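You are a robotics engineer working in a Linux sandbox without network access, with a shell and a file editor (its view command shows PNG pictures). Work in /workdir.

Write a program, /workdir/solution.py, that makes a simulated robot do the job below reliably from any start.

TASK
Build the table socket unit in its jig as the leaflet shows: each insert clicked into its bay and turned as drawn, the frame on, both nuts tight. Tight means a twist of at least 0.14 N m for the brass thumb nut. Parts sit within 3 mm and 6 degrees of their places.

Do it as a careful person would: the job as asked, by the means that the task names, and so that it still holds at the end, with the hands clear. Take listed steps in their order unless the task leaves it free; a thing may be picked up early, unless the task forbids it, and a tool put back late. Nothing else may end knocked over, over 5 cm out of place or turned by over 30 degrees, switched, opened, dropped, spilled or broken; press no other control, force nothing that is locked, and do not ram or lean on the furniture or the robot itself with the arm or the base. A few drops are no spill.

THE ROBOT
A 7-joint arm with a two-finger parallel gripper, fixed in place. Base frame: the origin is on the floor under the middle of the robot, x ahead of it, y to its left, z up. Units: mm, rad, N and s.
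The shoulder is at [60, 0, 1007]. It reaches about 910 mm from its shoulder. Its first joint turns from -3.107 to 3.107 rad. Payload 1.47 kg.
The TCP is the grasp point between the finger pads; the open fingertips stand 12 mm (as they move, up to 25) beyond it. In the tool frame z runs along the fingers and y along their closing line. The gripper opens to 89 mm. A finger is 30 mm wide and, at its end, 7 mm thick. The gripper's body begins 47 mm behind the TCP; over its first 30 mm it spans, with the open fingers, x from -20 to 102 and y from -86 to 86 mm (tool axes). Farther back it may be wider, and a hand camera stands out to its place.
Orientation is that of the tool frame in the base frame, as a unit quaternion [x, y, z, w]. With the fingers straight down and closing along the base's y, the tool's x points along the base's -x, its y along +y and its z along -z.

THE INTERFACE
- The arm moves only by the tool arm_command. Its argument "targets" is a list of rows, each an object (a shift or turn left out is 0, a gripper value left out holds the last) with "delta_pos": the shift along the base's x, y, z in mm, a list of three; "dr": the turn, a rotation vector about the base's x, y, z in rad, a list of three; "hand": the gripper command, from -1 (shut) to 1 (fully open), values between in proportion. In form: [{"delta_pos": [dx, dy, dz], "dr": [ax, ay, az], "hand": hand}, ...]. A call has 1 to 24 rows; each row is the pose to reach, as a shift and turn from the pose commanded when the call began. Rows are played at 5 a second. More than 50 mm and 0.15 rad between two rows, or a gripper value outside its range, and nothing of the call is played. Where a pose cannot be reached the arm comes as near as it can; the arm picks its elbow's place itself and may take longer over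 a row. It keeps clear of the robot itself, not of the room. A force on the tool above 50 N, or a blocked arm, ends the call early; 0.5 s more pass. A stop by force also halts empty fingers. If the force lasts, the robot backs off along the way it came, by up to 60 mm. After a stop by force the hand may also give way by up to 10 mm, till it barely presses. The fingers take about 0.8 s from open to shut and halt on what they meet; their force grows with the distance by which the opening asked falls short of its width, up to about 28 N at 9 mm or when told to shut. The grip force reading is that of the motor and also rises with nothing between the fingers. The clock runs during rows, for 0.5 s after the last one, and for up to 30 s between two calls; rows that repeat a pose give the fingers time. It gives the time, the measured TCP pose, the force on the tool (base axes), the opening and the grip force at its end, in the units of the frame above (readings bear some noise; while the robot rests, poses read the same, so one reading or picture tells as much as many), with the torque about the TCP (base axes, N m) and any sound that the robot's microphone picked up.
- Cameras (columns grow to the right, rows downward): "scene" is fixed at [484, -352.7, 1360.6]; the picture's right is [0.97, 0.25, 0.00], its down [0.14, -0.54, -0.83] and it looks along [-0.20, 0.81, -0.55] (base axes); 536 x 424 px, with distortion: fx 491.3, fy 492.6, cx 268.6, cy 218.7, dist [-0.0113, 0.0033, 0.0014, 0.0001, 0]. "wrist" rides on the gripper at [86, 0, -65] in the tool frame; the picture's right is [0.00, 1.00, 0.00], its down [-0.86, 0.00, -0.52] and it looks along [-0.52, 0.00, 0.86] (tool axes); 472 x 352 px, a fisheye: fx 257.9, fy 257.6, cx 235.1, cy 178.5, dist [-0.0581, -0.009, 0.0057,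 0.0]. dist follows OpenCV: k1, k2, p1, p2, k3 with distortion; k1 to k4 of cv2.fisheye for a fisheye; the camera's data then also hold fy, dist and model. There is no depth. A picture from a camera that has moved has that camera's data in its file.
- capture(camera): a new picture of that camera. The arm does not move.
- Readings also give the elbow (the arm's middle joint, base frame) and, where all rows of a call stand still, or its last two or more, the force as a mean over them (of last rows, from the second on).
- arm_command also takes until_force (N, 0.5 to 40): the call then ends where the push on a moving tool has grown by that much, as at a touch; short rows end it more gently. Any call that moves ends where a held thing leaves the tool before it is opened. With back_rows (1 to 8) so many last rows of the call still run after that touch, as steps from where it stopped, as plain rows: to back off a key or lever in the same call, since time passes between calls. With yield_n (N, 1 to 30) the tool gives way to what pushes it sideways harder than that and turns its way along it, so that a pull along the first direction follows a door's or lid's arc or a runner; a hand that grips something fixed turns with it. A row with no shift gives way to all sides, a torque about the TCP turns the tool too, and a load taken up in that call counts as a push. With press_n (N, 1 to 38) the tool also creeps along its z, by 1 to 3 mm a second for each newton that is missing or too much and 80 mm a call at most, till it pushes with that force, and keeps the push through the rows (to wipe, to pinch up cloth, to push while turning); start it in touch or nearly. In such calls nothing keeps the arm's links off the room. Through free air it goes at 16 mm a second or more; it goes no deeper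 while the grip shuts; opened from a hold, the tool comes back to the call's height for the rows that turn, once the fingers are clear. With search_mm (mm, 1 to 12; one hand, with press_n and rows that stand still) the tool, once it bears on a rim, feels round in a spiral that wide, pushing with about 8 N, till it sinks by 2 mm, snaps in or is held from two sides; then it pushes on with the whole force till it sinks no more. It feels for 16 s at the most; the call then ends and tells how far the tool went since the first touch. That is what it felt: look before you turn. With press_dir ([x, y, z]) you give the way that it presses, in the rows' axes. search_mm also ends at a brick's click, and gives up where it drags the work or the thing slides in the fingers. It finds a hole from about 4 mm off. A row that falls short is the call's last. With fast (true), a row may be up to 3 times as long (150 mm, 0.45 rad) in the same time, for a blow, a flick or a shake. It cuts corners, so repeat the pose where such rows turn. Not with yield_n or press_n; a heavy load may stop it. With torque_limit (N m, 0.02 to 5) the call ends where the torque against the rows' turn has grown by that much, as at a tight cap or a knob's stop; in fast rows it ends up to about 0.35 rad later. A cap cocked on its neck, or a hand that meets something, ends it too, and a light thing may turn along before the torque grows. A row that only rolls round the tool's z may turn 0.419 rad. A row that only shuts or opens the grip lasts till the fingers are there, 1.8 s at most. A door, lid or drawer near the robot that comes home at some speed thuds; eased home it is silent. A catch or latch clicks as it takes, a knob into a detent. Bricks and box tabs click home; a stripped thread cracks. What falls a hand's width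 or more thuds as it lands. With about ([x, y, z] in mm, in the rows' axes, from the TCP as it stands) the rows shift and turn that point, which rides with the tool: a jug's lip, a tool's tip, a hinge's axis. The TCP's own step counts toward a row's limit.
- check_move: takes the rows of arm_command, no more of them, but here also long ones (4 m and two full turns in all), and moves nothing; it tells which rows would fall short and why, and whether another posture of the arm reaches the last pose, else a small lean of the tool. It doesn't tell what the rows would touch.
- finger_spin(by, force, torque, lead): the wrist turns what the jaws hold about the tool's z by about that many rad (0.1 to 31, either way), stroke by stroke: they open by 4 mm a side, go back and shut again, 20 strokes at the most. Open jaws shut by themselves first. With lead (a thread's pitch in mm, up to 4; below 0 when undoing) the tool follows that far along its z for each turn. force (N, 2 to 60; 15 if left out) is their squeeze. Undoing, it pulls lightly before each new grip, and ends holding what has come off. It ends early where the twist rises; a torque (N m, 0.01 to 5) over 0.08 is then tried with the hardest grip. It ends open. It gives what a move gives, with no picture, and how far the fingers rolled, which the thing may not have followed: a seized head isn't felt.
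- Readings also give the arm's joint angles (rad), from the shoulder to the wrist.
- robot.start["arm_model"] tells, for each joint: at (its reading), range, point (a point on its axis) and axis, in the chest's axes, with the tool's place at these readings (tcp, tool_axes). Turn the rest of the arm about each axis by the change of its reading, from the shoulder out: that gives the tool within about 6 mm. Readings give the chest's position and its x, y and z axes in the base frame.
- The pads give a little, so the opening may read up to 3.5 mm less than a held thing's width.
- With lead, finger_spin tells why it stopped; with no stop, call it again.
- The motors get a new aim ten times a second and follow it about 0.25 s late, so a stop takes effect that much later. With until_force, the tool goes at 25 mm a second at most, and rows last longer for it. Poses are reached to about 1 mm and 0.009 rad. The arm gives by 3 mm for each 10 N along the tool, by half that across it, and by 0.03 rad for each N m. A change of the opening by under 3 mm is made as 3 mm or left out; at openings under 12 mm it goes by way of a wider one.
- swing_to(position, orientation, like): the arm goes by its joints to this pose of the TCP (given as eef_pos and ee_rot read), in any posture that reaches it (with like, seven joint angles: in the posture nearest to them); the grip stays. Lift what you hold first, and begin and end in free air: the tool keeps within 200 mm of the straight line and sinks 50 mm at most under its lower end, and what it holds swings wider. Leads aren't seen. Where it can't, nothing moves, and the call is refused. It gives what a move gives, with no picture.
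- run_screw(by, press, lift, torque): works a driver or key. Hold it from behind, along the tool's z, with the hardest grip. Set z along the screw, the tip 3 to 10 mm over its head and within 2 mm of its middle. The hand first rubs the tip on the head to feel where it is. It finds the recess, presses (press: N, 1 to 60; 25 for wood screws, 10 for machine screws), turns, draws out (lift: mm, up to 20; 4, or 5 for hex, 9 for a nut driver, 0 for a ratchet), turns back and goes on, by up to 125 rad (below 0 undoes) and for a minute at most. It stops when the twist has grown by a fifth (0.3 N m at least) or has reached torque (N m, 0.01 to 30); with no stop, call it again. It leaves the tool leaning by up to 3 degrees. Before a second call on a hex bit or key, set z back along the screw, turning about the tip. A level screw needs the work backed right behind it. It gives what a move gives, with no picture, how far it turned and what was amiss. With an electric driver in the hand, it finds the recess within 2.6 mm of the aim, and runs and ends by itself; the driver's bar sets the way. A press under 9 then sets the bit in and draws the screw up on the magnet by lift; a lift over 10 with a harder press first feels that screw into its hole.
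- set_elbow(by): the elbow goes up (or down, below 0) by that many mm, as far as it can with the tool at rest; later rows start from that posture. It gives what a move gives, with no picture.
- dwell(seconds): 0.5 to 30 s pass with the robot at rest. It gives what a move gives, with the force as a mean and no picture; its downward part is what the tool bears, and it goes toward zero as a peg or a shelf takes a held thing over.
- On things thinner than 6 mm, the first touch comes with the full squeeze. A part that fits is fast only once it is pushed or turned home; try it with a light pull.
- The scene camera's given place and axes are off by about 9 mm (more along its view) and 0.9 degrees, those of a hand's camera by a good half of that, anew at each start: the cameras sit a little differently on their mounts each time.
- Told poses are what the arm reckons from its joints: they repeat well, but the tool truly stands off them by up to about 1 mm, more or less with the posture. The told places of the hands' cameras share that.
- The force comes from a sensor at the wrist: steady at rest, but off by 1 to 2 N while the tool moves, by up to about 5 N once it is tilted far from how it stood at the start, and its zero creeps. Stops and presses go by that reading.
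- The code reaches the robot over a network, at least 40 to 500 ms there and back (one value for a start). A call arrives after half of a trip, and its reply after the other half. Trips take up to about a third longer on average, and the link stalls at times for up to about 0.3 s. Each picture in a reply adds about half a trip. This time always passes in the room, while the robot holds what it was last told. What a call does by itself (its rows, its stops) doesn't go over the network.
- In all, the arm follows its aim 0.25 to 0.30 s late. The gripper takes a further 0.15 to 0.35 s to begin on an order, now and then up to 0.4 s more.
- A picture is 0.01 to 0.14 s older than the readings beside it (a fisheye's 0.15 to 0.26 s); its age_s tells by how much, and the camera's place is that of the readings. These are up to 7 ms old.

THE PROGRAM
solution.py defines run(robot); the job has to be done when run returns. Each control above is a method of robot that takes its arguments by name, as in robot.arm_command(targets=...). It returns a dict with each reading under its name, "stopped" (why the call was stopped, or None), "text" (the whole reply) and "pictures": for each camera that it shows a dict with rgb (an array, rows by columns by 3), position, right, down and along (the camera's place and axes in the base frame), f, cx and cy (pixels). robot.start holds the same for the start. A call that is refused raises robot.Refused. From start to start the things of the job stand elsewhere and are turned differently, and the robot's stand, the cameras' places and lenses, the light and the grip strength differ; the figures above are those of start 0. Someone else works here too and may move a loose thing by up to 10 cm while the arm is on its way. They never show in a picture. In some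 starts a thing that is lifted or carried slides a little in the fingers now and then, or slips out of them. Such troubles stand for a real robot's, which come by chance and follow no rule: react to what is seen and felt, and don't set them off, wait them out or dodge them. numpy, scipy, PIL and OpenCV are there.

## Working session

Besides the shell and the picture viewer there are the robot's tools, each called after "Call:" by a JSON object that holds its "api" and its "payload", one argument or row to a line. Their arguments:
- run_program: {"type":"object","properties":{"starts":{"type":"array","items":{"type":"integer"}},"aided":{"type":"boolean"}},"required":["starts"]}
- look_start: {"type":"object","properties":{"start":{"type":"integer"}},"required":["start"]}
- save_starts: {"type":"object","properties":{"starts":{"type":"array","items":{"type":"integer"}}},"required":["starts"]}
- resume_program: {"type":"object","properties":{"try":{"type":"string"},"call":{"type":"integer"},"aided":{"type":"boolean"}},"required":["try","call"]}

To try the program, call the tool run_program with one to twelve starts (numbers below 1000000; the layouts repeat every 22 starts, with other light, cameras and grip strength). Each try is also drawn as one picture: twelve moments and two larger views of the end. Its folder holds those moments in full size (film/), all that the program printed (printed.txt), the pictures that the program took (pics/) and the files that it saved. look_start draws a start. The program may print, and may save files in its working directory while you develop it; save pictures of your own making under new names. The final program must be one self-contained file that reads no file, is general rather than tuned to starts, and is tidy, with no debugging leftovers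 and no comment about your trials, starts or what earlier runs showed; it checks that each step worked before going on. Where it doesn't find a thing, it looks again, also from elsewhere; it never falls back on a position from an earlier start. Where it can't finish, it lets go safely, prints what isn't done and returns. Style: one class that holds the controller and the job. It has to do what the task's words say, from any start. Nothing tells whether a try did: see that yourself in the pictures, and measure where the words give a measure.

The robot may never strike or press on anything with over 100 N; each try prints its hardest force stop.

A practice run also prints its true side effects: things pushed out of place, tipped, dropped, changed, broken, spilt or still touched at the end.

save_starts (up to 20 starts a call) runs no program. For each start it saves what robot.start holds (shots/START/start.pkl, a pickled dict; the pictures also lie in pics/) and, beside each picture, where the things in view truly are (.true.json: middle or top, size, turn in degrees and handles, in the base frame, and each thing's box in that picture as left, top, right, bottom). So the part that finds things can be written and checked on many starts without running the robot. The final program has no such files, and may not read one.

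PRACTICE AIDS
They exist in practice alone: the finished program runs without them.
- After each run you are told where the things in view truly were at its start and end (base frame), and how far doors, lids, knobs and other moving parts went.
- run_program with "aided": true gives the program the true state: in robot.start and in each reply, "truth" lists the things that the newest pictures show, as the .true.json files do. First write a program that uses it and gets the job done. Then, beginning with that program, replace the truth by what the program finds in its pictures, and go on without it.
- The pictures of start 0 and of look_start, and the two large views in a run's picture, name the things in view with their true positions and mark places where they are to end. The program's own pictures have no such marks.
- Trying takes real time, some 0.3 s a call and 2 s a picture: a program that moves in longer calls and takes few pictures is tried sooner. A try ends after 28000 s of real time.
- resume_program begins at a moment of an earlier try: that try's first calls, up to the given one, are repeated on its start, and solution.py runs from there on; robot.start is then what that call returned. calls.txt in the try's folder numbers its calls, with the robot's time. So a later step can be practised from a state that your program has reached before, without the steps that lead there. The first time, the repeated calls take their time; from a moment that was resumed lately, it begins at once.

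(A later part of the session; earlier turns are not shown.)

View /workdir/tmp/v.png

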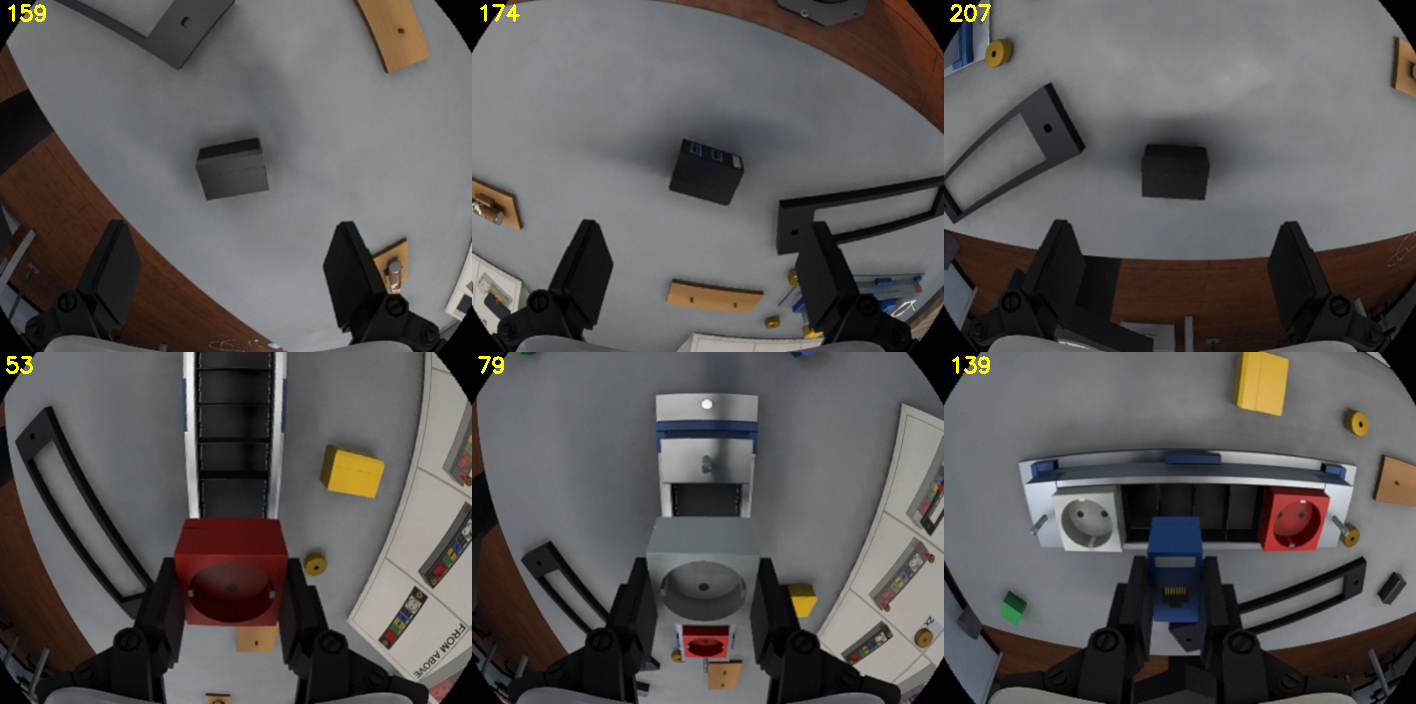

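```bash
cd /workdir && ls && wc -l src/* && cat build.sh && cat src/a_head.py src/b_geom.py src/c_shape.py src/c2_hand.py
```

```text
__pycache__
build.sh
coarse.py
data.py
dbg.py
final.py
ik.py
kin.py
lib.py
mont.py
pics
runs
rv.py
shots
solution.py
src
start0
t_cal.py
t_cal2.py
t_col.py
t_face.py
t_find.py
t_nut.py
t_nut2.py
tab.py
tmp
und.py
   12 src/a_head.py
   57 src/b_geom.py
  101 src/c2_hand.py
   88 src/c_shape.py
  160 src/d_view.py
  104 src/e_find.py
   66 src/f_grasp.py
  698 src/g_job.py
 1286 total
#!/bin/bash
cd /workdir
cat src/a_head.py src/b_geom.py src/c_shape.py src/c2_hand.py src/d_view.py src/e_find.py src/f_grasp.py src/g_job.py > final.py
if [ "$1" = final ]; then cp final.py solution.py; else cat final.py dbg.py > solution.py; fi
python -m py_compile solution.py && wc -l final.py
"""Builds the table socket unit in its jig: six inserts, the face frame, two thumb nuts.

Lengths are in mm, angles in rad.  A pose is a pair (R, p) in the robot's base frame.
"""
from itertools import product
from types import SimpleNamespace as Record

import cv2
import numpy as np
from scipy.spatial.transform import Rotation

X, Y, Z = np.eye(3)


# ------------------------------------------------------------------ geometry

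def unit(v):
    return v / (np.linalg.norm(v, axis=-1, keepdims=True) + 1e-12)


def wrap(angle):
    return (angle + np.pi) % (2 * np.pi) - np.pi


def bearing(v):
    return np.arctan2(v[..., 1], v[..., 0])


def spin(axis, angle):
    """Rotation matrices about one unit axis, for an angle or an array of angles."""
    k = np.cross(np.eye(3), axis)
    a = np.asarray(angle, float)[..., None, None]
    return np.eye(3) + np.sin(a) * k + (1 - np.cos(a)) * (k @ k)


def turned(vector):
    return Rotation.from_rotvec(vector).as_matrix()


def turn_of(R):
    return Rotation.from_matrix(R).as_rotvec()


def flipped(R):
    return np.swapaxes(R, -1, -2)


def apply(R, v):
    return (R @ np.asarray(v, float)[..., None])[..., 0]


def tool_axes(yaw, tilt=0.0):
    """Fingers down, the camera's side towards yaw; a tilt above 0 swings the camera to the top."""
    return spin(Z, yaw) @ spin(Y, -np.asarray(tilt)) @ np.diag([1.0, -1.0, -1.0])


def block(low, high, R=np.eye(3), p=np.zeros(3)):
    """An oriented box (axes, middle, half size) from two corners given in the pose (R, p)."""
    low, high = np.array(low, float), np.array(high, float)
    return R, p + R @ (low + high) / 2, np.abs(high - low) / 2


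def gap_between(Ra, ca, ha, Rb, cb, hb):
    """How far oriented boxes are apart at least; below 0 they overlap.  Broadcasts."""
    a, b = np.broadcast_arrays(flipped(Ra), flipped(Rb))
    across = np.cross(a[..., :, None, :], b[..., None, :, :]).reshape(a.shape[:-2] + (9, 3))
    axes = np.concatenate([a, b, unit(across + 1e-6 * Z)], -2)
    reach = apply(np.abs(axes @ Ra), ha) + apply(np.abs(axes @ Rb), hb)
    return (np.abs(apply(axes, cb - ca)) - reach).max(-1)


# ------------------------------------------------------------------ outlines
# An outline is an array of edge samples, each with five vectors: the point, the edge's
# direction, the normals of the two faces that meet there, and the way into the first face.
# With equal normals the edge is drawn on a face; a normal shorter than 1 marks a rounded side.

def edge(a, b, normal, other, inward, spacing=4.0):
    a, b = np.array(a, float), np.array(b, float)
    count = int(np.clip(np.linalg.norm(b - a) / spacing, 1, 30))
    return [[a + (b - a) * (k + 0.7) / (count + 0.4), unit(b - a), normal, other, inward]
            for k in range(count)]


def loop(corners, z, normal, sides=True, hole=False):
    """The rim of a level face, corners anticlockwise; a hole has the face on its outside."""
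    samples = []
    for a, b in zip(corners, np.roll(corners, -1, 0)):
        inward = np.cross(Z, unit(np.append(b - a, 0))) * (-1 if hole else 1)
        samples += edge([*a, z], [*b, z], normal, -inward if sides else normal, inward)
    return samples


def rectangle(length, width):
    return np.array([[1, 1], [-1, 1], [-1, -1], [1, -1]]) * [length / 2, width / 2]


def circle(diameter, count=20):
    a = np.arange(count) * 2 * np.pi / count
    return np.stack([np.cos(a), np.sin(a)], 1) * diameter / 2 / np.cos(np.pi / count)


def prism(corners, height, middle=0.0, foot=0.0, rounded=False):
    """An upright prism, its lower edges chamfered by foot."""
    top, bottom = middle + height / 2, middle - height / 2
    samples = loop(corners, top, Z) + loop(corners - foot * np.sign(corners), bottom, -Z)
    normals = np.cross(unit(np.pad(np.roll(corners, -1, 0) - corners, ((0, 0), (0, 1)))), Z)
    for corner, one, other in zip(corners, normals, np.roll(normals, 1, 0)):
        samples += edge([*corner, bottom + 2 * foot], [*corner, top], one,
                        other * (0.5 if rounded else 1), np.cross(Z, one))
    return samples


def make_shape(size, hue, outline, rests=(np.eye(3),), anchor=0.0, blob=None, hollow=False):
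    """hue: rows that grow, in log colour, from the bench to the thing.  rests: how it can lie.

    A search starts from a patch of the thing's colour, blob wide and anchor off its middle.
    """
    return Record(size=np.array(size, float), hue=np.array(hue, float), outline=np.array(outline, float),
                  rests=rests, anchor=anchor, blob=blob, hollow=hollow)


def insert_shape(width, hue):
    outline = prism(rectangle(width, 45), 32, foot=1.5)
    rests = [np.eye(3), spin(Y, np.pi / 2)]
    if width == 45:
        outline += loop(circle(38.5), 16, Z, sides=False, hole=True)
    else:
        rests.append(spin(X, np.pi / 2))
    return make_shape((width, 45, 32), hue, outline, rests, blob=width / 2 + 14, hollow=width == 45)


DARK, LIGHT = -np.eye(3), np.eye(3)
RED, GREEN, BLUE = [X - Y, X - Z], [Y - X, Y - Z], [Z - X, Z - Y]
YELLOW, WOOD = [X - Z, [-1.4, 2.4, -1]], [X - Z, X - Y, Y - Z]

RIM = 39.0                      # top of the housing above the bench
STUD_X, STUD_TOP = 113.0, 62.0
SEATED_TOP = 51.0               # top of a clicked insert, and of the frame
NUT_START = 55.5                # underside of a nut that rests on the start of its thread

# The leaflet's order: name, shape, and the bay's place along the housing, the orange mark on the left.
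INSERTS = [('red mains insert', insert_shape(45, RED), 73.0),
           ('white mains insert', insert_shape(45, LIGHT), -73.0),
           ('blue network insert', insert_shape(22, BLUE), -12.3),
           ('black charging insert', insert_shape(22, DARK), -36.9),
           ('green audio insert', insert_shape(22, GREEN), 36.9),
           ('yellow video insert', insert_shape(22, YELLOW), 12.3)]
FRAME = make_shape((252, 58, 12), DARK, prism(rectangle(252, 58), 12)
                   + loop(rectangle(193, 46), 6, Z, hole=True) + loop(rectangle(193, 46), -6, -Z, hole=True),
                   anchor=111.0, blob=24.0)
NUT = make_shape((22, 22, 14), YELLOW, prism(circle(21.5), 8.5, middle=2.75, rounded=True)
                 + loop(circle(5.2, 8), 7, Z, sides=False, hole=True), blob=14.0)
BOARD = make_shape((110, 50, 8), WOOD, prism(rectangle(110, 50), 8), anchor=30.0, blob=36.0)
BAYS = make_shape((191.6, 46.3, 0), LIGHT, loop(rectangle(191.6, 46.3), RIM - 1.5, Z, sides=False, hole=True))
LEAN = np.array([0.0, 0.47, 0.883])
LEAFLET = make_shape((420, 193, 265), LIGHT, edge(-210 * X, 210 * X, Z, Z, LEAN) + [
    s for side in (X, -X) for s in edge(210 * side, 210 * side + 120 * LEAN, Z, Z, -side, 8.0)])


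# ------------------------------------------------------------------ the hand

CAMERA_SEAT = np.array([86.0, 0.0, -65.0])
OPEN = 88.8


def finger_reach(opening):
    """How far the fingertips stand beyond the TCP."""
    return np.interp(opening, (0, 21.6, 30.8, 44.8, 57.6, 70.8, OPEN), (24.4, 25.2, 24.9, 23.5, 21.5, 18.5, 12.4))


def finger_boxes(opening):
    tip, y = finger_reach(opening), opening / 2
    return [block((-half, side * y, top), (half, side * (y + thick), bottom)) for side in (1, -1)
            for half, thick, top, bottom in ((15.5, 9.5, tip - 12, tip), (16, 14, tip - 24, tip - 12),
                                             (17, 19, tip - 45, tip - 24), (22, 44, -60, tip - 45))]


def hand_boxes(opening):
    """Boxes round the fingers, the gripper's body, its camera and the flange, in tool axes."""
    return finger_boxes(opening) + [
        block((-24, -58, -77), (40, 58, -42)), block((-42, -60, -150), (42, 60, -77)),
        block((66, -22, -100), (106, 22, -50)), block((30, -22, -146), (115, 22, -67)),
        block((-64, -25, -146), (-30, 25, -72)), block((-58, -58, -305), (58, 58, -150))]


# A stance is the tool's pose with its closing line level: x, y, z, yaw, tilt.

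def pose_of(stance):
    return tool_axes(stance[..., 3], stance[..., 4]), stance[..., :3]


def stance_of(R, p):
    yaw = np.arctan2(R[0, 1], -R[1, 1])
    return np.array([*p, yaw, np.arctan2(R[:, 2] @ spin(Z, yaw)[:, 0], -R[2, 2])])


def raised(stance, by):
    return stance + np.multiply.outer(by, [0, 0, 1, 0, 0])


def between(keys, step, turn=0.12):
    """Evenly spaced stances along straight legs through the keys, the first left out."""
    legs = []
    for a, b in zip(keys, keys[1:]):
        count = max(np.linalg.norm((b - a)[:3]) / step, np.linalg.norm((b - a)[3:]) / turn, 1)
        legs.append(np.linspace(a, b, int(np.ceil(count)) + 1)[1:])
    return np.concatenate(legs)


def clearance(R, p, boxes, obstacles, enough=12.0):
    """For many tool poses: the least gap between boxes that ride with the tool and the obstacles."""
    own, middle, half = map(np.array, zip(*boxes))
    Rb, cb, hb = map(np.array, zip(*obstacles))
    centre = p[:, None] + middle @ flipped(R)
    outside = np.maximum(np.abs(apply(flipped(Rb), centre[:, :, None] - cb)) - hb, 0)
    near = np.linalg.norm(outside, axis=-1) < np.linalg.norm(half, axis=-1)[:, None] + enough
    i, j, k = np.nonzero(near)
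    least = np.full(len(p), enough)
    np.minimum.at(least, i, gap_between(R[i] @ own[j], centre[i, j], half[j], Rb[k], cb[k], hb[k]))
    return least


def make_arm(start):
    model, chest = start['arm_model'], np.array(start['chest axes'], float)
    origin = np.array(start['chest position'])
    return Record(at=np.array(model['at']), limits=np.array(model['range']),
                  points=model['point'] @ chest + origin, axes=unit(model['axis'] @ chest),
                  tcp=model['tcp'] @ chest + origin, tool=(model['tool_axes'] @ chest).T)


def forward(arm, joints):
    """For many postures: the tool's pose, and a point and the direction of each joint's axis."""
    R, shift, points, axes = np.tile(np.eye(3), (len(joints), 1, 1)), 0.0, [], []
    for point, axis, angle in zip(arm.points, arm.axes, (joints - arm.at).T):
        points.append(R @ point + shift)
        axes.append(R @ axis)
        R = R @ spin(axis, angle)
        shift = points[-1] - R @ point
    return R @ arm.tool, R @ arm.tcp + shift, np.stack(points, 1), np.stack(axes, 1)


def postures(arm, stances):
    """Elbow-up joint angles for many stances, and how far they keep from limits (below 0: no way)."""
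    R, p = pose_of(stances)
    joints = np.tile([0, 0.6, 0, 1.7, 0, 0.9, 0], (len(p), 1))
    joints[:, 0] = bearing(p - arm.points[0])
    joints[:, 6] = wrap(joints[:, 0] - stances[:, 3])
    used = [0, 1, 3, 4, 5, 6]
    for _ in range(25):
        Rn, pn, points, axes = forward(arm, joints)
        error = np.hstack([(p - pn) / 250, np.cross(Rn, R, axis=1).sum(2) / 2])
        slopes = np.concatenate([np.cross(axes, pn[:, None] - points) / 250, axes], 2)[:, used]
        step = np.linalg.solve(slopes @ flipped(slopes) + 0.003 * np.eye(6), slopes @ error[..., None])[..., 0]
        joints[:, used] += step * np.minimum(1, 0.3 / (np.abs(step).max(1, keepdims=True) + 1e-9))
        joints[:, 3] = np.maximum(joints[:, 3], 0.55)
    ease = np.min([(joints - arm.limits[:, 0]).min(1), (arm.limits[:, 1] - joints).min(1),
                   joints[:, 3] - 0.6, joints[:, 5] - 0.1], 0)
    return joints, np.where(np.linalg.norm(error, axis=1) < 0.004, ease, -1.0)
```

```bash
cd /workdir && cat src/d_view.py src/e_find.py src/f_grasp.py
```

```text
# ------------------------------------------------------------------ pictures

def make_view(picture):
    tone = cv2.GaussianBlur(picture['rgb'].astype(np.float32) + 12, (0, 0), 0.7)
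    axes = np.array([picture['right'], picture['down'], picture['along']], float).T
    return Record(tone=tone, axes=axes, place=np.array(picture['position'], float),
                  focal=np.array([picture['f'], picture.get('fy', picture['f'])]),
                  centre=np.array([picture['cx'], picture['cy']]),
                  dist=np.pad(picture.get('dist', [0.0]), (0, 5)),
                  fisheye=picture.get('model') == 'fisheye', mount=np.zeros(6),
                  clear=np.ones(tone.shape[:2], np.float32))


def camera_pose(view):
    """The told pose of the camera, corrected by how it truly sits on its mount."""
    return view.axes @ turned(view.mount[3:]), view.place + view.axes @ view.mount[:3]


def project(view, points):
    R, p = camera_pose(view)
    local, k = (points - p) @ R, view.dist
    flat, depth = local[..., :2], local[..., 2:]
    if view.fisheye:
        radius = np.linalg.norm(flat, axis=-1, keepdims=True) + 1e-9
        angle = np.arctan2(radius, depth)
        s = np.minimum(angle * angle, 1.7)
        flat = flat / radius * angle * (1 + s * (k[0] + s * (k[1] + s * (k[2] + s * k[3]))))
    else:
        flat = flat / np.maximum(depth, 1.0)
        s = np.minimum((flat * flat).sum(-1, keepdims=True), 1.5)
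        flat = flat * (1 + s * (k[0] + s * (k[1] + s * k[4])))
    return flat * view.focal + view.centre


def sample(image, pixels):
    """The image at fractional pixels; 0 outside it."""
    flat = np.clip(pixels, -9, 9000).reshape(-1, 2).astype(np.float32)
    grid = np.pad(flat, ((0, 1000 - len(flat) % 1000), (0, 0))).reshape(-1, 1000, 2)
    values = cv2.remap(image, grid, None, cv2.INTER_LINEAR)
    return values.reshape(grid.size // 2, -1)[:len(flat)].reshape(pixels.shape[:-1] + image.shape[2:])


def trace(view, shape, R, p):
    """Where a shape's edge samples fall in a picture, for one pose or many.

    Gives the pixels, the picture direction across each edge into the thing, which samples
    face the camera, and the change of colour expected that way (0 where any will do).
    """
    point, along, one, other, inward = (shape.outline[:, k] @ flipped(R) for k in range(5))
    point = point + p[..., None, :]
    sight = unit(camera_pose(view)[1] - point)
    first, second = (one * sight).sum(-1), (other * sight).sum(-1)
    drawn = (shape.outline[:, 2] * shape.outline[:, 3]).sum(-1) > 0.99
    sharp = np.linalg.norm(shape.outline[:, 3], axis=-1) > 0.9
    border = np.minimum(first, second) < 0.02
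    into = np.where(drawn[:, None], inward, np.where((first > second)[..., None], -other, -one))
    pixels = project(view, point)
    across = unit(project(view, point + along) - pixels)[..., ::-1] * [1, -1]
    across *= np.sign(((project(view, point + into) - pixels) * across).sum(-1, keepdims=True))
    change = np.where(drawn[:, None], unit(np.ones(3)), border[..., None] * unit(shape.hue.sum(0)))
    return pixels, across, (np.maximum(first, second) > 0.02) & (border | sharp), change


def step_strength(slope, change):
    return np.where(change.any(-1), (slope * change).sum(-1), 0.6 * np.linalg.norm(slope, axis=-1))


def agreement(view, shape, R, p, slack):
    """For many poses: how well the outline meets the picture's edges, to within slack mm."""
    pixels, across, shows, change = trace(view, shape, R, p)
    step = max(1.3, slack * view.focal[0] / np.linalg.norm(p.reshape(-1, 3).mean(0) - view.place))
    inner, outer = sample(view.tone, pixels + across * step), sample(view.tone, pixels - across * step)
    merit = np.tanh(step_strength((inner - outer) / (inner + outer + 1), change) / 0.12)
    return (merit * shows * sample(view.clear, pixels)).sum(-1) / np.maximum(shows.sum(-1), 1)


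def edge_offsets(view, pixels, across, change, reach):
    """How far along `across` the nearest fitting step lies from each pixel, and its strength."""
    steps = np.arange(-reach - 1.5, reach + 1.6, 0.5)
    aside = across[:, None, None, ::-1] * [1, -1] * np.array([-1.2, 0, 1.2])[:, None]
    line = pixels[:, None, None] + across[:, None, None] * steps[:, None, None] + aside
    profile = sample(view.tone, line).mean(2)
    slope = (profile[:, 4:] - profile[:, :-4]) / (profile.mean(1, keepdims=True) + 1)
    strength = step_strength(slope, change[:, None])
    before, here, after = strength[:, :-2], strength[:, 1:-1], strength[:, 2:]
    merit = np.sqrt(np.maximum(here, 0)) * (here >= before) * (here > after)
    best = (merit * np.exp(-0.5 * (steps[3:-3] / reach) ** 2)).argmax(1)
    before, here, after, merit = (a[np.arange(len(best)), best] for a in (before, here, after, merit))
    shift = 0.25 * (after - before) / np.maximum(2 * here - before - after, 1e-6)
    return steps[3:-3][best] + np.clip(shift, -0.5, 0.5), merit ** 2 * (sample(view.clear, pixels) > 0.99)


def fit(views, shape, R, p, spread, axes=np.eye(3), reaches=(6, 4, 3, 2, 2), mount=None):
    """Moves a pose till the outline lies on the pictures' edges.

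    spread is how far the pose may be off, along and about `axes`.  With `mount`, the
    array that the views share, the camera's seat on the hand is fitted too.
    Gives the pose and the share of the outline that lies on an edge.
    """
    spread = np.array(list(spread) + ([] if mount is None else [3, 3, 6, 0.007, 0.007, 0.007]))
    state = np.zeros(len(spread))
    if mount is not None:
        state[6:] = mount / spread[6:]

    def pose(s):
        if mount is not None:
            mount[:] = (s * spread)[6:]
        return turned(axes @ (s * spread)[3:6]) @ R, p + axes @ (s * spread)[:3]

    share = 0.0
    for reach in reaches:
        slopes, misses, weights, counts = [], [], [], []
        for view in views:
            pixels, across, shows, change = trace(view, shape, *pose(state))
            if shows.sum() < 6:
                continue
            miss, strength = edge_offsets(view, pixels[shows], across[shows], change[shows], reach)
            columns = []
            for nudge in np.eye(len(state)) * 0.01:
                Rn, pn = pose(state + nudge)
                moved = project(view, shape.outline[shows, 0] @ Rn.T + pn) - pixels[shows]
                columns.append((moved * across[shows]).sum(1) * 100)
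            slopes.append(np.array(columns).T)
            misses.append(miss)
            weights.append(strength ** 2 / (strength ** 2 + 0.05 ** 2))
            counts.append(np.where(change[shows].any(1), 1, 0.3)
                          * np.where(sample(view.clear, pixels[shows]) > 0.99, 1, 0.3))
        if not slopes:
            break
        slope, miss, weight, count = map(np.concatenate, (slopes, misses, weights, counts))
        step = np.zeros(len(state))
        for _ in range(5):
            trust = weight / (1 + ((miss - slope @ step) / (0.25 * reach)) ** 2)
            step = np.linalg.solve((slope.T * trust) @ slope + np.eye(len(state)),
                                   (slope.T * trust) @ miss - state)
        state += step
        share = float(np.average(weight * (np.abs(miss - slope @ step) < 1.2), weights=count))
    return (*pose(state), share)


def covered(eye, box, points):
    """Which of the points are in line with the box, seen from the eye."""
    R, middle, half = box
    eye = (eye - middle) @ R
    ray = (points - middle) @ R - eye + 1e-9
    ends = (np.array([-1, 1])[:, None, None] * half - eye) / ray
    return (ends.min(0).max(-1) < ends.max(0).min(-1)) & (ends.max(0).min(-1) > 0)


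def hide_fingers(view, R, p, opening):
    """Marks the fingers of the tool at (R, p), and the lens's dark corners, as not to be used."""
    rows, columns = np.indices(view.clear.shape)
    clear = (np.hypot(columns - view.centre[0], rows - view.centre[1]) < 0.96 * view.focal[0]).astype(np.uint8)
    corners = np.array(list(product((-1, 1), (-1, 0, 1), (-1, 1))))
    for _, middle, half in finger_boxes(opening):
        pixels = project(view, (middle + corners * (half + 0.7)) @ R.T + p)
        cv2.fillConvexPoly(clear, cv2.convexHull(pixels.round().astype(np.int32)), 0)
    view.clear = clear.astype(np.float32)


# ------------------------------------------------------------------ finding things

def height_of(shape, R):
    return np.abs(R[..., 2, :]) @ shape.size


def top_view(view, image, R, p, reach, cell):
    """The image laid out on the plane of the pose (R, p); also the cells' points."""
    ticks = np.arange(-reach, reach + cell / 2, cell)
    points = p + ticks[None, :, None] * R[:, 0] + ticks[:, None, None] * R[:, 1]
    return sample(image, project(view, points)), points


def window_mean(image, cell, length, width, x=0.0, y=0.0):
    mean = cv2.blur(image, (int(length / cell) | 1, int(width / cell) | 1))
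    return np.roll(mean, (-round(y / cell), -round(x / cell)), (0, 1))


def spot_jig(view, around, reach, cell=3.0):
    """The likeliest place of the long dark opening with its bright rim and the jig's blue ends."""
    tone = np.log(view.tone)
    blue = np.clip(((tone @ np.transpose(BLUE)).min(2) - 0.15) * 6, 0, 1).astype(np.float32)
    light, points = top_view(view, tone.mean(2) * view.clear, np.eye(3), around + RIM * Z, reach, cell)
    light[light < 2] = np.median(tone)
    blue = top_view(view, blue, np.eye(3), around + 15 * Z, reach, cell)[0]
    middle, best = (len(light) - 1) / 2, (0.0, 0.0, around)
    for degrees in range(0, 180, 3):
        turn = cv2.getRotationMatrix2D((middle, middle), degrees, 1)
        grey, ends = (cv2.warpAffine(image, turn, image.shape, borderMode=cv2.BORDER_REPLICATE)
                      for image in (light, blue))
        rim = np.min([window_mean(grey, cell, *w) for w in
                      ((20, 46, 111, 0), (20, 46, -111, 0), (184, 8, 0, 28), (184, 8, 0, -28))], 0)
        blocks = window_mean(ends, cell, 36, 90, 122) + window_mean(ends, cell, 36, 90, -122)
        score = np.tanh(rim - window_mean(grey, cell, 184, 38)) * (0.3 + np.minimum(blocks / 0.1, 1))
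        row, column = np.unravel_index(score.argmax(), score.shape)
        if score[row, column] > best[0]:
            yaw = np.radians(degrees)
            best = (score[row, column], yaw, around + spin(Z, yaw) @ (points[row, column] - around) * [1, 1, 0])
    return best


def patches(view, shape, R, p, reach, cell=3.0):
    """Places on the bench where the thing's colour stands out from its surroundings, best first."""
    image = np.dstack([np.log(view.tone) @ shape.hue.T.astype(np.float32), view.clear])
    laid, points = top_view(view, image, R, p + shape.size.min() * 0.7 * Z, reach, cell)
    mean = core = window_mean(laid, cell, shape.blob, shape.blob)
    if shape.hollow:
        core = window_mean(cv2.morphologyEx(laid, cv2.MORPH_CLOSE, np.ones((13, 13))), cell, 30, 30)
    contrasts = []
    for x, y in circle(2.0 * shape.blob + 22, 8):
        ring = np.roll(mean, (round(y / cell), round(x / cell)), (0, 1))
        contrasts.append(np.where(ring[..., -1] > 0.99, (core - ring)[..., :-1].min(2), 0.1))
    response = np.sort(contrasts, 0)[2:].mean(0) * (core[..., -1] > 0.99) * (np.sort(contrasts, 0)[2] > 0.03)
    peaks = (response == cv2.dilate(response, np.ones((9, 9)))) & (response > 0.1)
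    return points[peaks][np.argsort(-response[peaks])]


def fit_resting(view, shape, R, p, lift=0.3):
    """Fits a thing that lies flat, its height known to within lift."""
    return fit([view], shape, R, p, (4, 4, lift, 0.01 * lift, 0.01 * lift, 0.15), reaches=(5, 3, 2, 2))


def match(view, shape, patch, bench_height):
    """The pose in which the shape best explains the picture round a patch, and its share of edges."""
    thin = Record(outline=shape.outline[::1 + len(shape.outline) // 70], hue=shape.hue)
    shifts = np.array(list(product((-9, -4.5, 0, 4.5, 9), repeat=2))) @ np.array([X, Y])
    best = (None, None, 0.0)
    for rest in shape.rests:
        yaws = np.radians(np.arange(0, 360, 3) if shape.anchor else np.arange(0, 180, 12))
        R = np.repeat(spin(Z, yaws) @ rest, len(shifts), 0)
        p = patch + np.tile(shifts, (len(yaws), 1)) - shape.anchor * R[:, :, 0]
        p[:, 2] = bench_height + height_of(shape, rest) / 2
        k = agreement(view, thin, R, p, 3.0).argmax()
        R, p, share = fit_resting(view, shape, R[k], p[k])
        best = max(best, (R, p, share), key=lambda found: found[2])
    return best


def mark_evidence(view, shape, R, p):
    """How clearly an insert's face shows its marks in this pose; None if the face is turned away."""
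    if R[:, 2] @ unit(camera_pose(view)[1] - p - 16 * R[:, 2]) < 0.25:
        return None

    def tones(points):
        return np.log(sample(view.tone, project(view, np.array(points, float) @ R.T + p)) + 1)

    if shape.size[0] < 45:
        label, *plain = (tones([[x, y, 16] for x in (-4, 0, 4)]).mean(0) for y in (17.3, 11.5, -17.3))
        return (label - np.maximum(*plain)).max()
    corners = tones([[x, y, 16] for x, y in rectangle(36, 36)]).mean()
    recess = tones([[x, y, 16] for x, y in circle(28, 8)]).mean(1).min()
    holes, between = (tones([9.5 * way - Z, -9.5 * way - Z]).mean(1).min() for way in (X, Y))
    return corners - recess + between - holes


def read_marks(view, shape, R, p):
    """Of the poses with the same outline, the one that the marks bear out; and whether they could."""
    turns = [spin(Z, a) for a in np.arange(0, 2 * np.pi, np.pi if shape.size[0] < 45 else np.pi / 2)]
    poses = [R @ over @ turn for over in (np.eye(3), spin(X, np.pi)) for turn in turns]
    evidence = [mark_evidence(view, shape, pose, p) for pose in poses]
    best = np.argmax([0.15 if e is None else e for e in evidence])
    return poses[best], any(e is not None for e in evidence)


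# ------------------------------------------------------------------ grasps
# purpose: 'fit' holds the part as it goes into the unit, 'tip' stands it up, 'shift' moves it.

TIP_TILTS = np.radians([-35.0, 55.0])
FINGER_ROOMS = (8.0, 5.0, 3.0)


def make_grasp(shape, R, p, yaw, tilt, tip, purpose, cost=0.0, later_tilt=None):
    """A grasp that brings the middle of the fingertips to `tip`, told from the part's middle."""
    axes = tool_axes(yaw, tilt)
    width = 22.0 if shape is NUT else float(np.abs(axes[:, 1] @ R) @ shape.size)
    stance = np.array([*(p + tip - axes[:, 2] * finger_reach(width)), yaw, tilt])
    return Record(stance=stance, width=width, purpose=purpose, cost=cost + abs(tilt) * (purpose != 'tip'),
                  later_tilt=tilt if later_tilt is None else later_tilt, opening=None)


def upright_grasps(shape, R, p, yaws, tilts, depth, offsets, purpose):
    """Grasps from above, the fingertips `depth` under the top; the first offset along is best."""
    half = height_of(shape, R) / 2
    return [make_grasp(shape, R, p, yaw, tilt,
                       offset * spin(Z, yaw)[:, 0] + max(half - depth, 2.7 + 15.5 * abs(np.sin(tilt)) - half) * Z,
                       purpose, abs(offset - offsets[0]) / 60)
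            for yaw, tilt, offset in product(yaws, tilts, offsets)]


def level_yaws(R):
    return bearing(R[:, np.abs(R[2]).argmin()]) + np.arange(4) * np.pi / 2


def fitting_grasps(shape, R, p):
    """Slim inserts across their width, the camera on the label's side; mains across their earth clips."""
    along, across = bearing(R[:, 0]), bearing(R[:, 1])
    if shape is NUT:
        return upright_grasps(shape, R, p, np.radians(np.arange(0, 360, 15)), [0], 10, [0], 'fit')
    if shape is FRAME:
        return upright_grasps(shape, R, p, [along, along + np.pi], [0], 10, [17, 5, 30, -10], 'fit')
    if shape.hollow:
        return upright_grasps(shape, R, p, [along, along + np.pi], [0], 10, [0], 'fit')
    return upright_grasps(shape, R, p, [across], [0], 9, [0], 'fit')


def tipping_grasps(shape, R, p):
    """Slanted grasps that turn an insert by a right angle: its face up, or from below to the side."""
    rising = 2 if abs(R[2, 2]) < 0.5 else 0
    side, grasps = unit(R[:, rising] * [1, 1, 0]), []
    for (tilt, later), heading in ((TIP_TILTS, side), (TIP_TILTS[::-1], -side)):
        up = max(-3.0, 3.2 + 15.5 * abs(np.sin(tilt)) - height_of(shape, R) / 2)
        out = max(-3.0, 3.2 + 15.5 * abs(np.sin(later)) - shape.size[rising] / 2)
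        grasps.append(make_grasp(shape, R, p, bearing(heading), tilt, up * Z + out * side, 'tip', 0, later))
    return grasps


def shifting_grasps(shape, R, p):
    tilts = np.radians([0, 12, -12, 22, -22, 32, -32, 42])
    if shape is NUT:
        return upright_grasps(shape, R, p, np.radians(np.arange(0, 360, 20)), tilts[:5], 10, [0, 6, -6], 'shift')
    if shape is FRAME:
        return upright_grasps(shape, R, p, bearing(R[:, 0]) + np.array([0, np.pi]), tilts[:3], 10,
                              [0, 25, -25, 50, -50, 75, -75], 'shift')
    return upright_grasps(shape, R, p, level_yaws(R), tilts, 17, [0, 8, -8], 'shift')


def working_grasps(shape, R, p):
    return fitting_grasps(shape, R, p) if R[2, 2] > 0.8 else tipping_grasps(shape, R, p)
```

```bash
cd /workdir && sed -n 1,360p src/g_job.py
```

```text
# ------------------------------------------------------------------ the job

BENCH_GUESS = 740.0
CRUISE = 128.0                  # height of the TCP above the bench while it travels
LOOKOUTS = [[(-220, -130), (40, -130), (300, -130)], [(-120, -200), (170, -200)],
            [(-280, -50), (-60, -40), (160, -40), (340, -50)]]


class SocketUnitJob:
    """The arm's controller and the job.  The bench's axes: x along the housing, y away from the robot."""

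    def __init__(self, robot):
        self.robot, self.reading = robot, robot.start
        self.arm = make_arm(robot.start)
        self.mount = np.zeros(6)
        self.bench = (np.eye(3), BENCH_GUESS * Z)
        self.sense = 1
        self.fixtures, self.ground = [], []
        self.inserts = [self.new_part(name, shape, bay) for name, shape, bay in INSERTS]
        self.frame = self.new_part('face frame', FRAME)
        self.nuts = [self.new_part(f'{side} thumb nut', NUT, x) for side, x in (('left', -STUD_X), ('right', STUD_X))]
        self.board = self.new_part('nut board', BOARD)
        self.parts = self.inserts + [self.frame] + self.nuts
        self.held = None

    @staticmethod
    def new_part(name, shape, x=0.0):
        return Record(name=name, shape=shape, x=x, R=None, p=None, share=0.0, read=False,
                      absent=[], placed=False, done=False)

    def run(self):
        try:
            self.find_jig()
            views = self.look_around(LOOKOUTS[0])
            self.find_leaflet(views)
            self.measure_housing(views)
            self.identify(views, self.parts + [self.board])
            for part in self.inserts:
                self.install(part, self.seat_insert)
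            self.install(self.frame, self.seat_frame)
            for nut in self.nuts:
                self.install(nut, self.screw_nut)
        except (RuntimeError, self.robot.Refused) as trouble:
            print('Stopping:', trouble)
        self.stand_clear()
        missing = [part.name for part in self.parts if not part.done]
        print('Not done: ' + ', '.join(missing) if missing else 'The socket unit is built.')

    # -------------------------------------------------------------- places

    def on_bench(self, x, y, z=0.0):
        return self.bench[1] + self.bench[0] @ np.array([x, y, z], float)

    def in_bench(self, p):
        return (p - self.bench[1]) @ self.bench[0]

    def stance_at(self, x, y, z, yaw=90.0, tilt=0.0):
        return np.array([*self.on_bench(x, y, z), bearing(self.bench[0][:, 0]) + np.radians(yaw), np.radians(tilt)])

    def loose(self):
        return [part for part in self.parts + [self.board] if part.p is not None and not part.placed]

    @staticmethod
    def box_of(part):
        if part.shape is BOARD:
            return part.R, part.p, BOARD.size / 2
        return part.R, part.p, part.shape.size / 2

    def obstacles(self, but=None):
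        """The fixtures, the parts, and fences beyond the stretch of bench on which things were seen."""
        boxes = self.fixtures + [self.box_of(part) for part in self.parts + [self.board]
                                 if part.p is not None and part is not but]
        if self.board.p is not None:
            boxes.append(block((-28, -4, 0), (28, 4, 11), self.board.R, self.board.p))
        for side in (1, -1):
            end = max([300.0] + [side * x for x, _ in self.ground])
            boxes += [block((side * (end + 65), -400, 0), (side * 2000, 600, 45), *self.bench),
                      block((side * (end + 140), -100, 0), (side * 2000, 600, 265), *self.bench)]
        return boxes

    def room(self, stances, opening, but=None, load=None):
        """For many stances: the gap to the nearest obstacle, below 0 where the hand meets the bench."""
        R, p = pose_of(stances)
        boxes = hand_boxes(opening)
        top = block((-2000, -2000, -100), (2000, 2000, 0), *self.bench)
        gap = clearance(R, p, boxes + ([load] if load else []), self.obstacles(but))
        return np.where(clearance(R, p, boxes, [top]) > 1.5, gap, -1.0)

    # -------------------------------------------------------------- moving

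    def tool(self):
        return Rotation.from_quat(self.reading['ee_rot']).as_matrix(), np.array(self.reading['eef_pos'], float)

    def stance(self):
        return stance_of(*self.tool())

    def play(self, stances, **options):
        """Runs the tool through the stances; False if something stopped it."""
        R0, p0 = self.tool()
        for first in range(0, len(stances), 22):
            R, p = pose_of(stances[first:first + 22])
            rows = [dict(delta_pos=shift.tolist(), dr=turn.tolist()) for shift, turn in zip(p - p0, turn_of(R @ R0.T))]
            self.reading = self.robot.arm_command(targets=rows, **options)
            if self.reading['stopped']:
                return False
            R0, p0 = R[-1], p[-1]
        return True

    def glide(self, goal, step=20.0, **options):
        """A short straight move."""
        now = self.stance()
        goal = np.array([*goal[:3], now[3] + wrap(goal[3] - now[3]), goal[4]])
        return self.play(between([now, goal, goal], step), **options)

    def miss(self, goal):
        (R, p), (Rg, pg) = self.tool(), pose_of(goal)
        return np.linalg.norm(p - pg) + 130 * np.linalg.norm(turn_of(R @ Rg.T))

    def settle(self, goal, within=0.6):
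        for _ in range(3):
            if self.miss(goal) > within:
                self.glide(goal)

    def feel_down(self, goal, force=5.0, step=4.0):
        """Lowers the tool to the goal; False if it touched something on the way."""
        return self.glide(goal, step, until_force=force)

    def rise(self, by):
        goal = raised(self.stance(), by)
        for _ in range(3):
            if self.stance()[2] < goal[2] - 2:
                self.glide(goal, 12.0)

    def grip(self, opening):
        hand = float(np.clip((opening - 44.8) / 44, -1, 1))
        self.reading = self.robot.arm_command(targets=[dict(hand=hand)])

    def route(self, goal):
        """Key stances from here to the goal: up, across (round the leaflet if need be) and down."""
        ends = [self.stance(), goal.copy()]
        for end in ends:
            outward = bearing(end[:3] - self.arm.points[0])
            end[3] = outward + wrap(end[3] - outward)
        load = self.held and self.box_of(self.held.load)
        best = (-np.inf, None)
        for height in (CRUISE, CRUISE + 60):
            ways = []
            for end in ends:
                top = raised(end, max(self.bench[1][2] + height - end[2], 0))
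                x, _, z = self.in_bench(top[:3])
                ways.append([[top]] + [[top, np.array([*self.on_bench(at, -80, z), *end[3:]])]
                                       for at in (x, np.clip(x, -100, 150))])
            routes = [np.array([ends[0], *out, *back[::-1], ends[1]]) for out, back in product(*ways)]
            for keys in sorted(routes, key=lambda k: np.linalg.norm(np.diff(k[:, :3], axis=0), axis=1).sum()):
                path = between(keys[1:-1], 25.0)
                joints, ease = postures(self.arm, path)
                smooth = len(path) < 2 or np.abs(np.diff(joints, axis=0)).max() < 0.6
                gap = self.room(path, self.reading['grip_width'], load=load).min()
                merit = min(gap, 100 * ease.min()) if smooth else -50.0
                if merit > 3:
                    return keys
                best = max(best, (merit, keys), key=lambda way: way[0])
        if best[0] < -8:
            raise RuntimeError('there is no clear way for the hand')
        return best[1]

    def travel(self, goal):
        """Goes to a stance in free air; False if the held part was lost on the way."""
        for _ in range(3):
            keys = self.route(goal)
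            step = 25.0 if self.held else 40.0
            path = np.concatenate([between(keys[:2], 15.0), between(keys[1:-1], step),
                                   between([*keys[-2:], keys[-1]], 15.0)])
            arrived = self.play(path)
            if self.held and not self.still_holding():
                return False
            if not arrived:
                self.rise(25)
                continue
            self.settle(goal, 2.0)
            if self.miss(goal) < 5:
                return True
            self.straighten_arm()
        raise RuntimeError('the hand does not get where it should')

    def straighten_arm(self):
        """Brings the arm back to its elbow-up posture, high above the near side of the jig."""
        goal = self.stance_at(0, -130, 260)
        self.rise(max(self.bench[1][2] + 200 - self.stance()[2], 0))
        R, p = pose_of(goal)
        self.reading = self.robot.swing_to(position=p.tolist(), orientation=Rotation.from_matrix(R).as_quat().tolist(),
                                           like=postures(self.arm, goal[None])[0][0].tolist())

    # -------------------------------------------------------------- seeing

    def look(self):
        view = make_view(self.robot.capture(camera='wrist')['pictures']['wrist'])
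        view.mount = self.mount
        hide_fingers(view, *self.tool(), self.reading['grip_width'])
        return view

    def look_around(self, lookouts):
        """Pictures straight down from high above the bench."""
        views = []
        for x, y in lookouts:
            stance = self.stance_at(x, y, 280, tilt=31)
            if postures(self.arm, stance[None])[1][0] > 0.05:
                self.travel(stance)
                views.append(self.look())
        return views

    def set_bench(self, yaw, p):
        away = spin(Z, yaw)[:, 1] @ (p - self.arm.points[0]) > 0
        self.bench = (spin(Z, yaw if away else yaw + np.pi), p)

    def find_jig(self):
        shoulder = self.arm.points[0] * [1, 1, 0] + BENCH_GUESS * Z
        scene = make_view(self.robot.start['pictures']['scene'])
        guesses = [spot_jig(scene, shoulder + 250 * X, 800)[1:]]
        guesses += [(a - np.pi / 2, shoulder + 520 * spin(Z, a)[:, 0]) for a in np.radians([45, 10, 80, -25])]
        self.grip(OPEN)
        for yaw, p in guesses:
            self.set_bench(yaw, p)
            for view in self.look_around([(0, -130)]):
                self.set_bench(*spot_jig(view, p, 420)[1:])
                R, p, share = fit([view], BAYS, *self.bench, (10, 10, 10, 0.002, 0.002, 0.05), reaches=(8, 6, 4, 3, 2))
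                if share > 0.6:
                    self.set_bench(bearing(R[:, 0]), p)
                    return
        raise RuntimeError('the housing is not to be seen')

    def fit_housing(self, views, height_known):
        R, p, share = fit(views, BAYS, *self.bench, (10, 10, height_known, 0.001, 0.001, 0.05),
                          reaches=(10, 8, 6, 4, 3, 2, 2), mount=self.mount)
        if share < 0.5:
            raise RuntimeError('the housing does not look as it should')
        self.set_bench(bearing(R[:, 0]), p)

    def find_leaflet(self, views):
        """The leaflet's stand is the one tall thing near the work: a leaning sheet and its prop."""
        self.fit_housing(views, 10)
        grid = np.array(list(product(range(-280, 281, 14), range(50, 240, 8), np.radians(range(-15, 16, 3)))))
        R, p = self.bench[0] @ spin(Z, grid[:, 2]), self.bench[1] + grid[:, :2] @ self.bench[0].T[:2]
        thin = Record(outline=LEAFLET.outline[::2], hue=LEAFLET.hue)
        k = sum(agreement(view, thin, R, p, 7.0) for view in views).argmax()
        R, p, share = fit(views, LEAFLET, R[k], p[k], (10, 10, 1, 0.01, 0.01, 0.05), reaches=(8, 5, 3, 2))
        if share > 0.3:
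            self.fixtures += [block((-216, -5, -4), (216, 60, 305), R @ spin(X, -np.arcsin(LEAN[1])), p),
                              block((-216, 55, 0), (216, 200, 90), R, p), block((-216, 100, 0), (216, 190, 180), R, p)]

    def measure_housing(self, views):
        """Close looks from all sides and a touch on the rim place the housing and the camera's seat."""
        close = []
        for place in ((45, 0, 135, 0), (0, -25, 135, 90), (-45, 0, 135, 180), (0, 10, 135, -50), (0, 10, 135, 230),
                      (0, -105, 120, 90, 31)):
            stance = self.stance_at(*place)
            if postures(self.arm, stance[None])[1][0] > 0.1 and self.room(stance[None], OPEN)[0] > 8:
                self.travel(stance)
                close.append(self.look())
        self.fit_housing(views + close, 10)
        self.grip(50)
        tip = finger_reach(self.reading['grip_width'])
        self.travel(self.stance_at(0, 0, RIM + tip + 10, 0))
        if self.feel_down(self.stance_at(0, 0, RIM + tip - 10, 0), 3.0, 1.5):
            raise RuntimeError("the housing's rim is not where it is seen")
        self.bench[1][2] = self.stance()[2] - tip - RIM
        self.rise(40)
        self.grip(OPEN)
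        self.fit_housing(close, 0.05)
        self.sense = max((1, -1), key=lambda sense: self.orange_mark(views + close, sense))
        self.ground += rectangle(314, 74).tolist()
        self.fixtures += [block(low, high, *self.bench) for low, high in (
            ((-158, -38, 0), (158, 38, 5.5)), ((-125.5, -28.5, 0), (125.5, 28.5, RIM)),
            ((-20, -35, 0), (20, 35, 20)), ((-135, -35, 0), (-107, 35, 25)), ((107, -35, 0), (135, 35, 25)),
            ((-116, -3, 0), (-110, 3, STUD_TOP)), ((110, -3, 0), (116, 3, STUD_TOP)))]

    def orange_mark(self, views, sense):
        """How orange the housing's wall is where the mark belongs, were the housing turned this way."""
        wall = np.array([self.on_bench(sense * x, sense * -28, z) for x in range(-118, -85, 2) for z in (26, 30, 34)])
        facing = [view for view in views if sense * self.in_bench(view.place)[1] < -45]
        return max([np.sort(np.log(sample(v.tone, project(v, wall)) + 1) @ (X - Z))[-6] for v in facing] + [0.2])

    def sightings(self, view, part, near=None):
        """Fits of the part's shape to patches of its colour in a picture: (R, p, share) each."""
        R, p = self.bench
        under = view.place if near is None else near
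        spots = patches(view, part.shape, R, under * [1, 1, 0] + p * Z, 340 if near is None else 200 + part.shape.anchor)
        x, y, _ = self.in_bench(spots).T
        keep = (np.abs(x) < 520) & (np.abs(y) < 300)
        for box in self.fixtures:
            keep &= ~covered(camera_pose(view)[1], box, spots)
        return [match(view, part.shape, spot, p[2]) for spot in spots[keep][:8]]

    def claim(self, part, R, p, share):
        """Takes a sighting as the part's pose, unless something better seen already fills that place."""
        others = [self.box_of(other) for other in self.loose() if other is not part and other.share > share - 0.1
                  and {id(other.shape), id(part.shape)} != {id(NUT), id(BOARD)}]
        if others and clearance(R[None], p[None], [block(-part.shape.size / 2, part.shape.size / 2)], others)[0] < -6:
            return False
        part.R, part.p, part.share = R, p, share
        return True

    def identify(self, views, parts):
        found = [(part, *seen) for part in parts for view in views for seen in self.sightings(view, part)]
        for part, R, p, share in sorted(found, key=lambda f: -f[3]):
            if part.p is None and share > 0.55 and all(np.linalg.norm(p - at) > 20 for at in part.absent):
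                if self.claim(part, R, p, share) and share > 0.75:
                    self.ground.append(self.in_bench(p)[:2].tolist())

    def search(self, part):
        """Looks over the whole bench for a part, from more places if need be."""
        for lookouts in LOOKOUTS:
            views = self.look_around(lookouts)
            for view in views:
                self.follow_others(view, part, 260)
            self.identify(views, [other for other in self.parts if other.p is None and not other.placed])
            if part.p is not None:
                return
        raise RuntimeError(f'the {part.name} is not to be seen')

    def find_near(self, view, part, least):
        """Finds a part in one picture, at or round the place where it was."""
        before = part.p
        for R, p, share in sorted(self.sightings(view, part, before), key=lambda f: -f[2]):
            if share > least and np.linalg.norm(p - before) < 170 and self.claim(part, R, p, share):
                return True
        return False

    def follow_others(self, view, but, within=200):
        """Notices neighbours that have been moved."""
        for part in self.loose():
            if part is not but and np.linalg.norm((part.p - view.place)[:2]) < within + part.shape.anchor:
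                if sample(view.clear, project(view, part.p)) > 0.99:
                    if fit_resting(view, part.shape, part.R, part.p)[2] < 0.4:
                        self.find_near(view, part, 0.8)

    def viewpoint(self, part):
        """A free stance from which the camera sees the part well, and a lying insert's face or back."""
        distance = 230 if part.shape is FRAME else 185
        yaw, tilt, back = np.array(list(product(np.radians(range(0, 360, 15)), np.radians([0, 15, 30, 45]), (0, 60)))).T
        R = tool_axes(yaw, tilt)
        sight = R @ [-0.5175, 0, 0.8557] * distance + back[:, None] * spin(Z, yaw)[:, :, 0]
        stances = np.column_stack([part.p - sight - R @ CAMERA_SEAT, yaw, tilt])
        ease = postures(self.arm, stances)[1]
        cost = 0.1 * np.abs(wrap(yaw - self.stance()[3])) + tilt + back / 100 - np.minimum(ease, 0.4)
        if abs(part.R[2, 2]) < 0.5:
            cost += 10 * np.maximum(0.48 - np.abs(unit(sight) @ part.R[:, 2]), 0)
        if part.shape is FRAME:
            cost += np.abs(R[:, :, 0] @ part.R[:, 0])
        for box in self.fixtures:
            cost += [2 * covered(eye, box, part.p[None])[0] for eye in part.p - sight]
        usable = (ease > 0.1) & (np.minimum(self.room(stances, OPEN), self.room(raised(stances, 30), OPEN)) > 5)
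        for k in np.argsort(cost):
            if usable[k]:
                return stances[k]
        return None

    def near_board(self, part):
```

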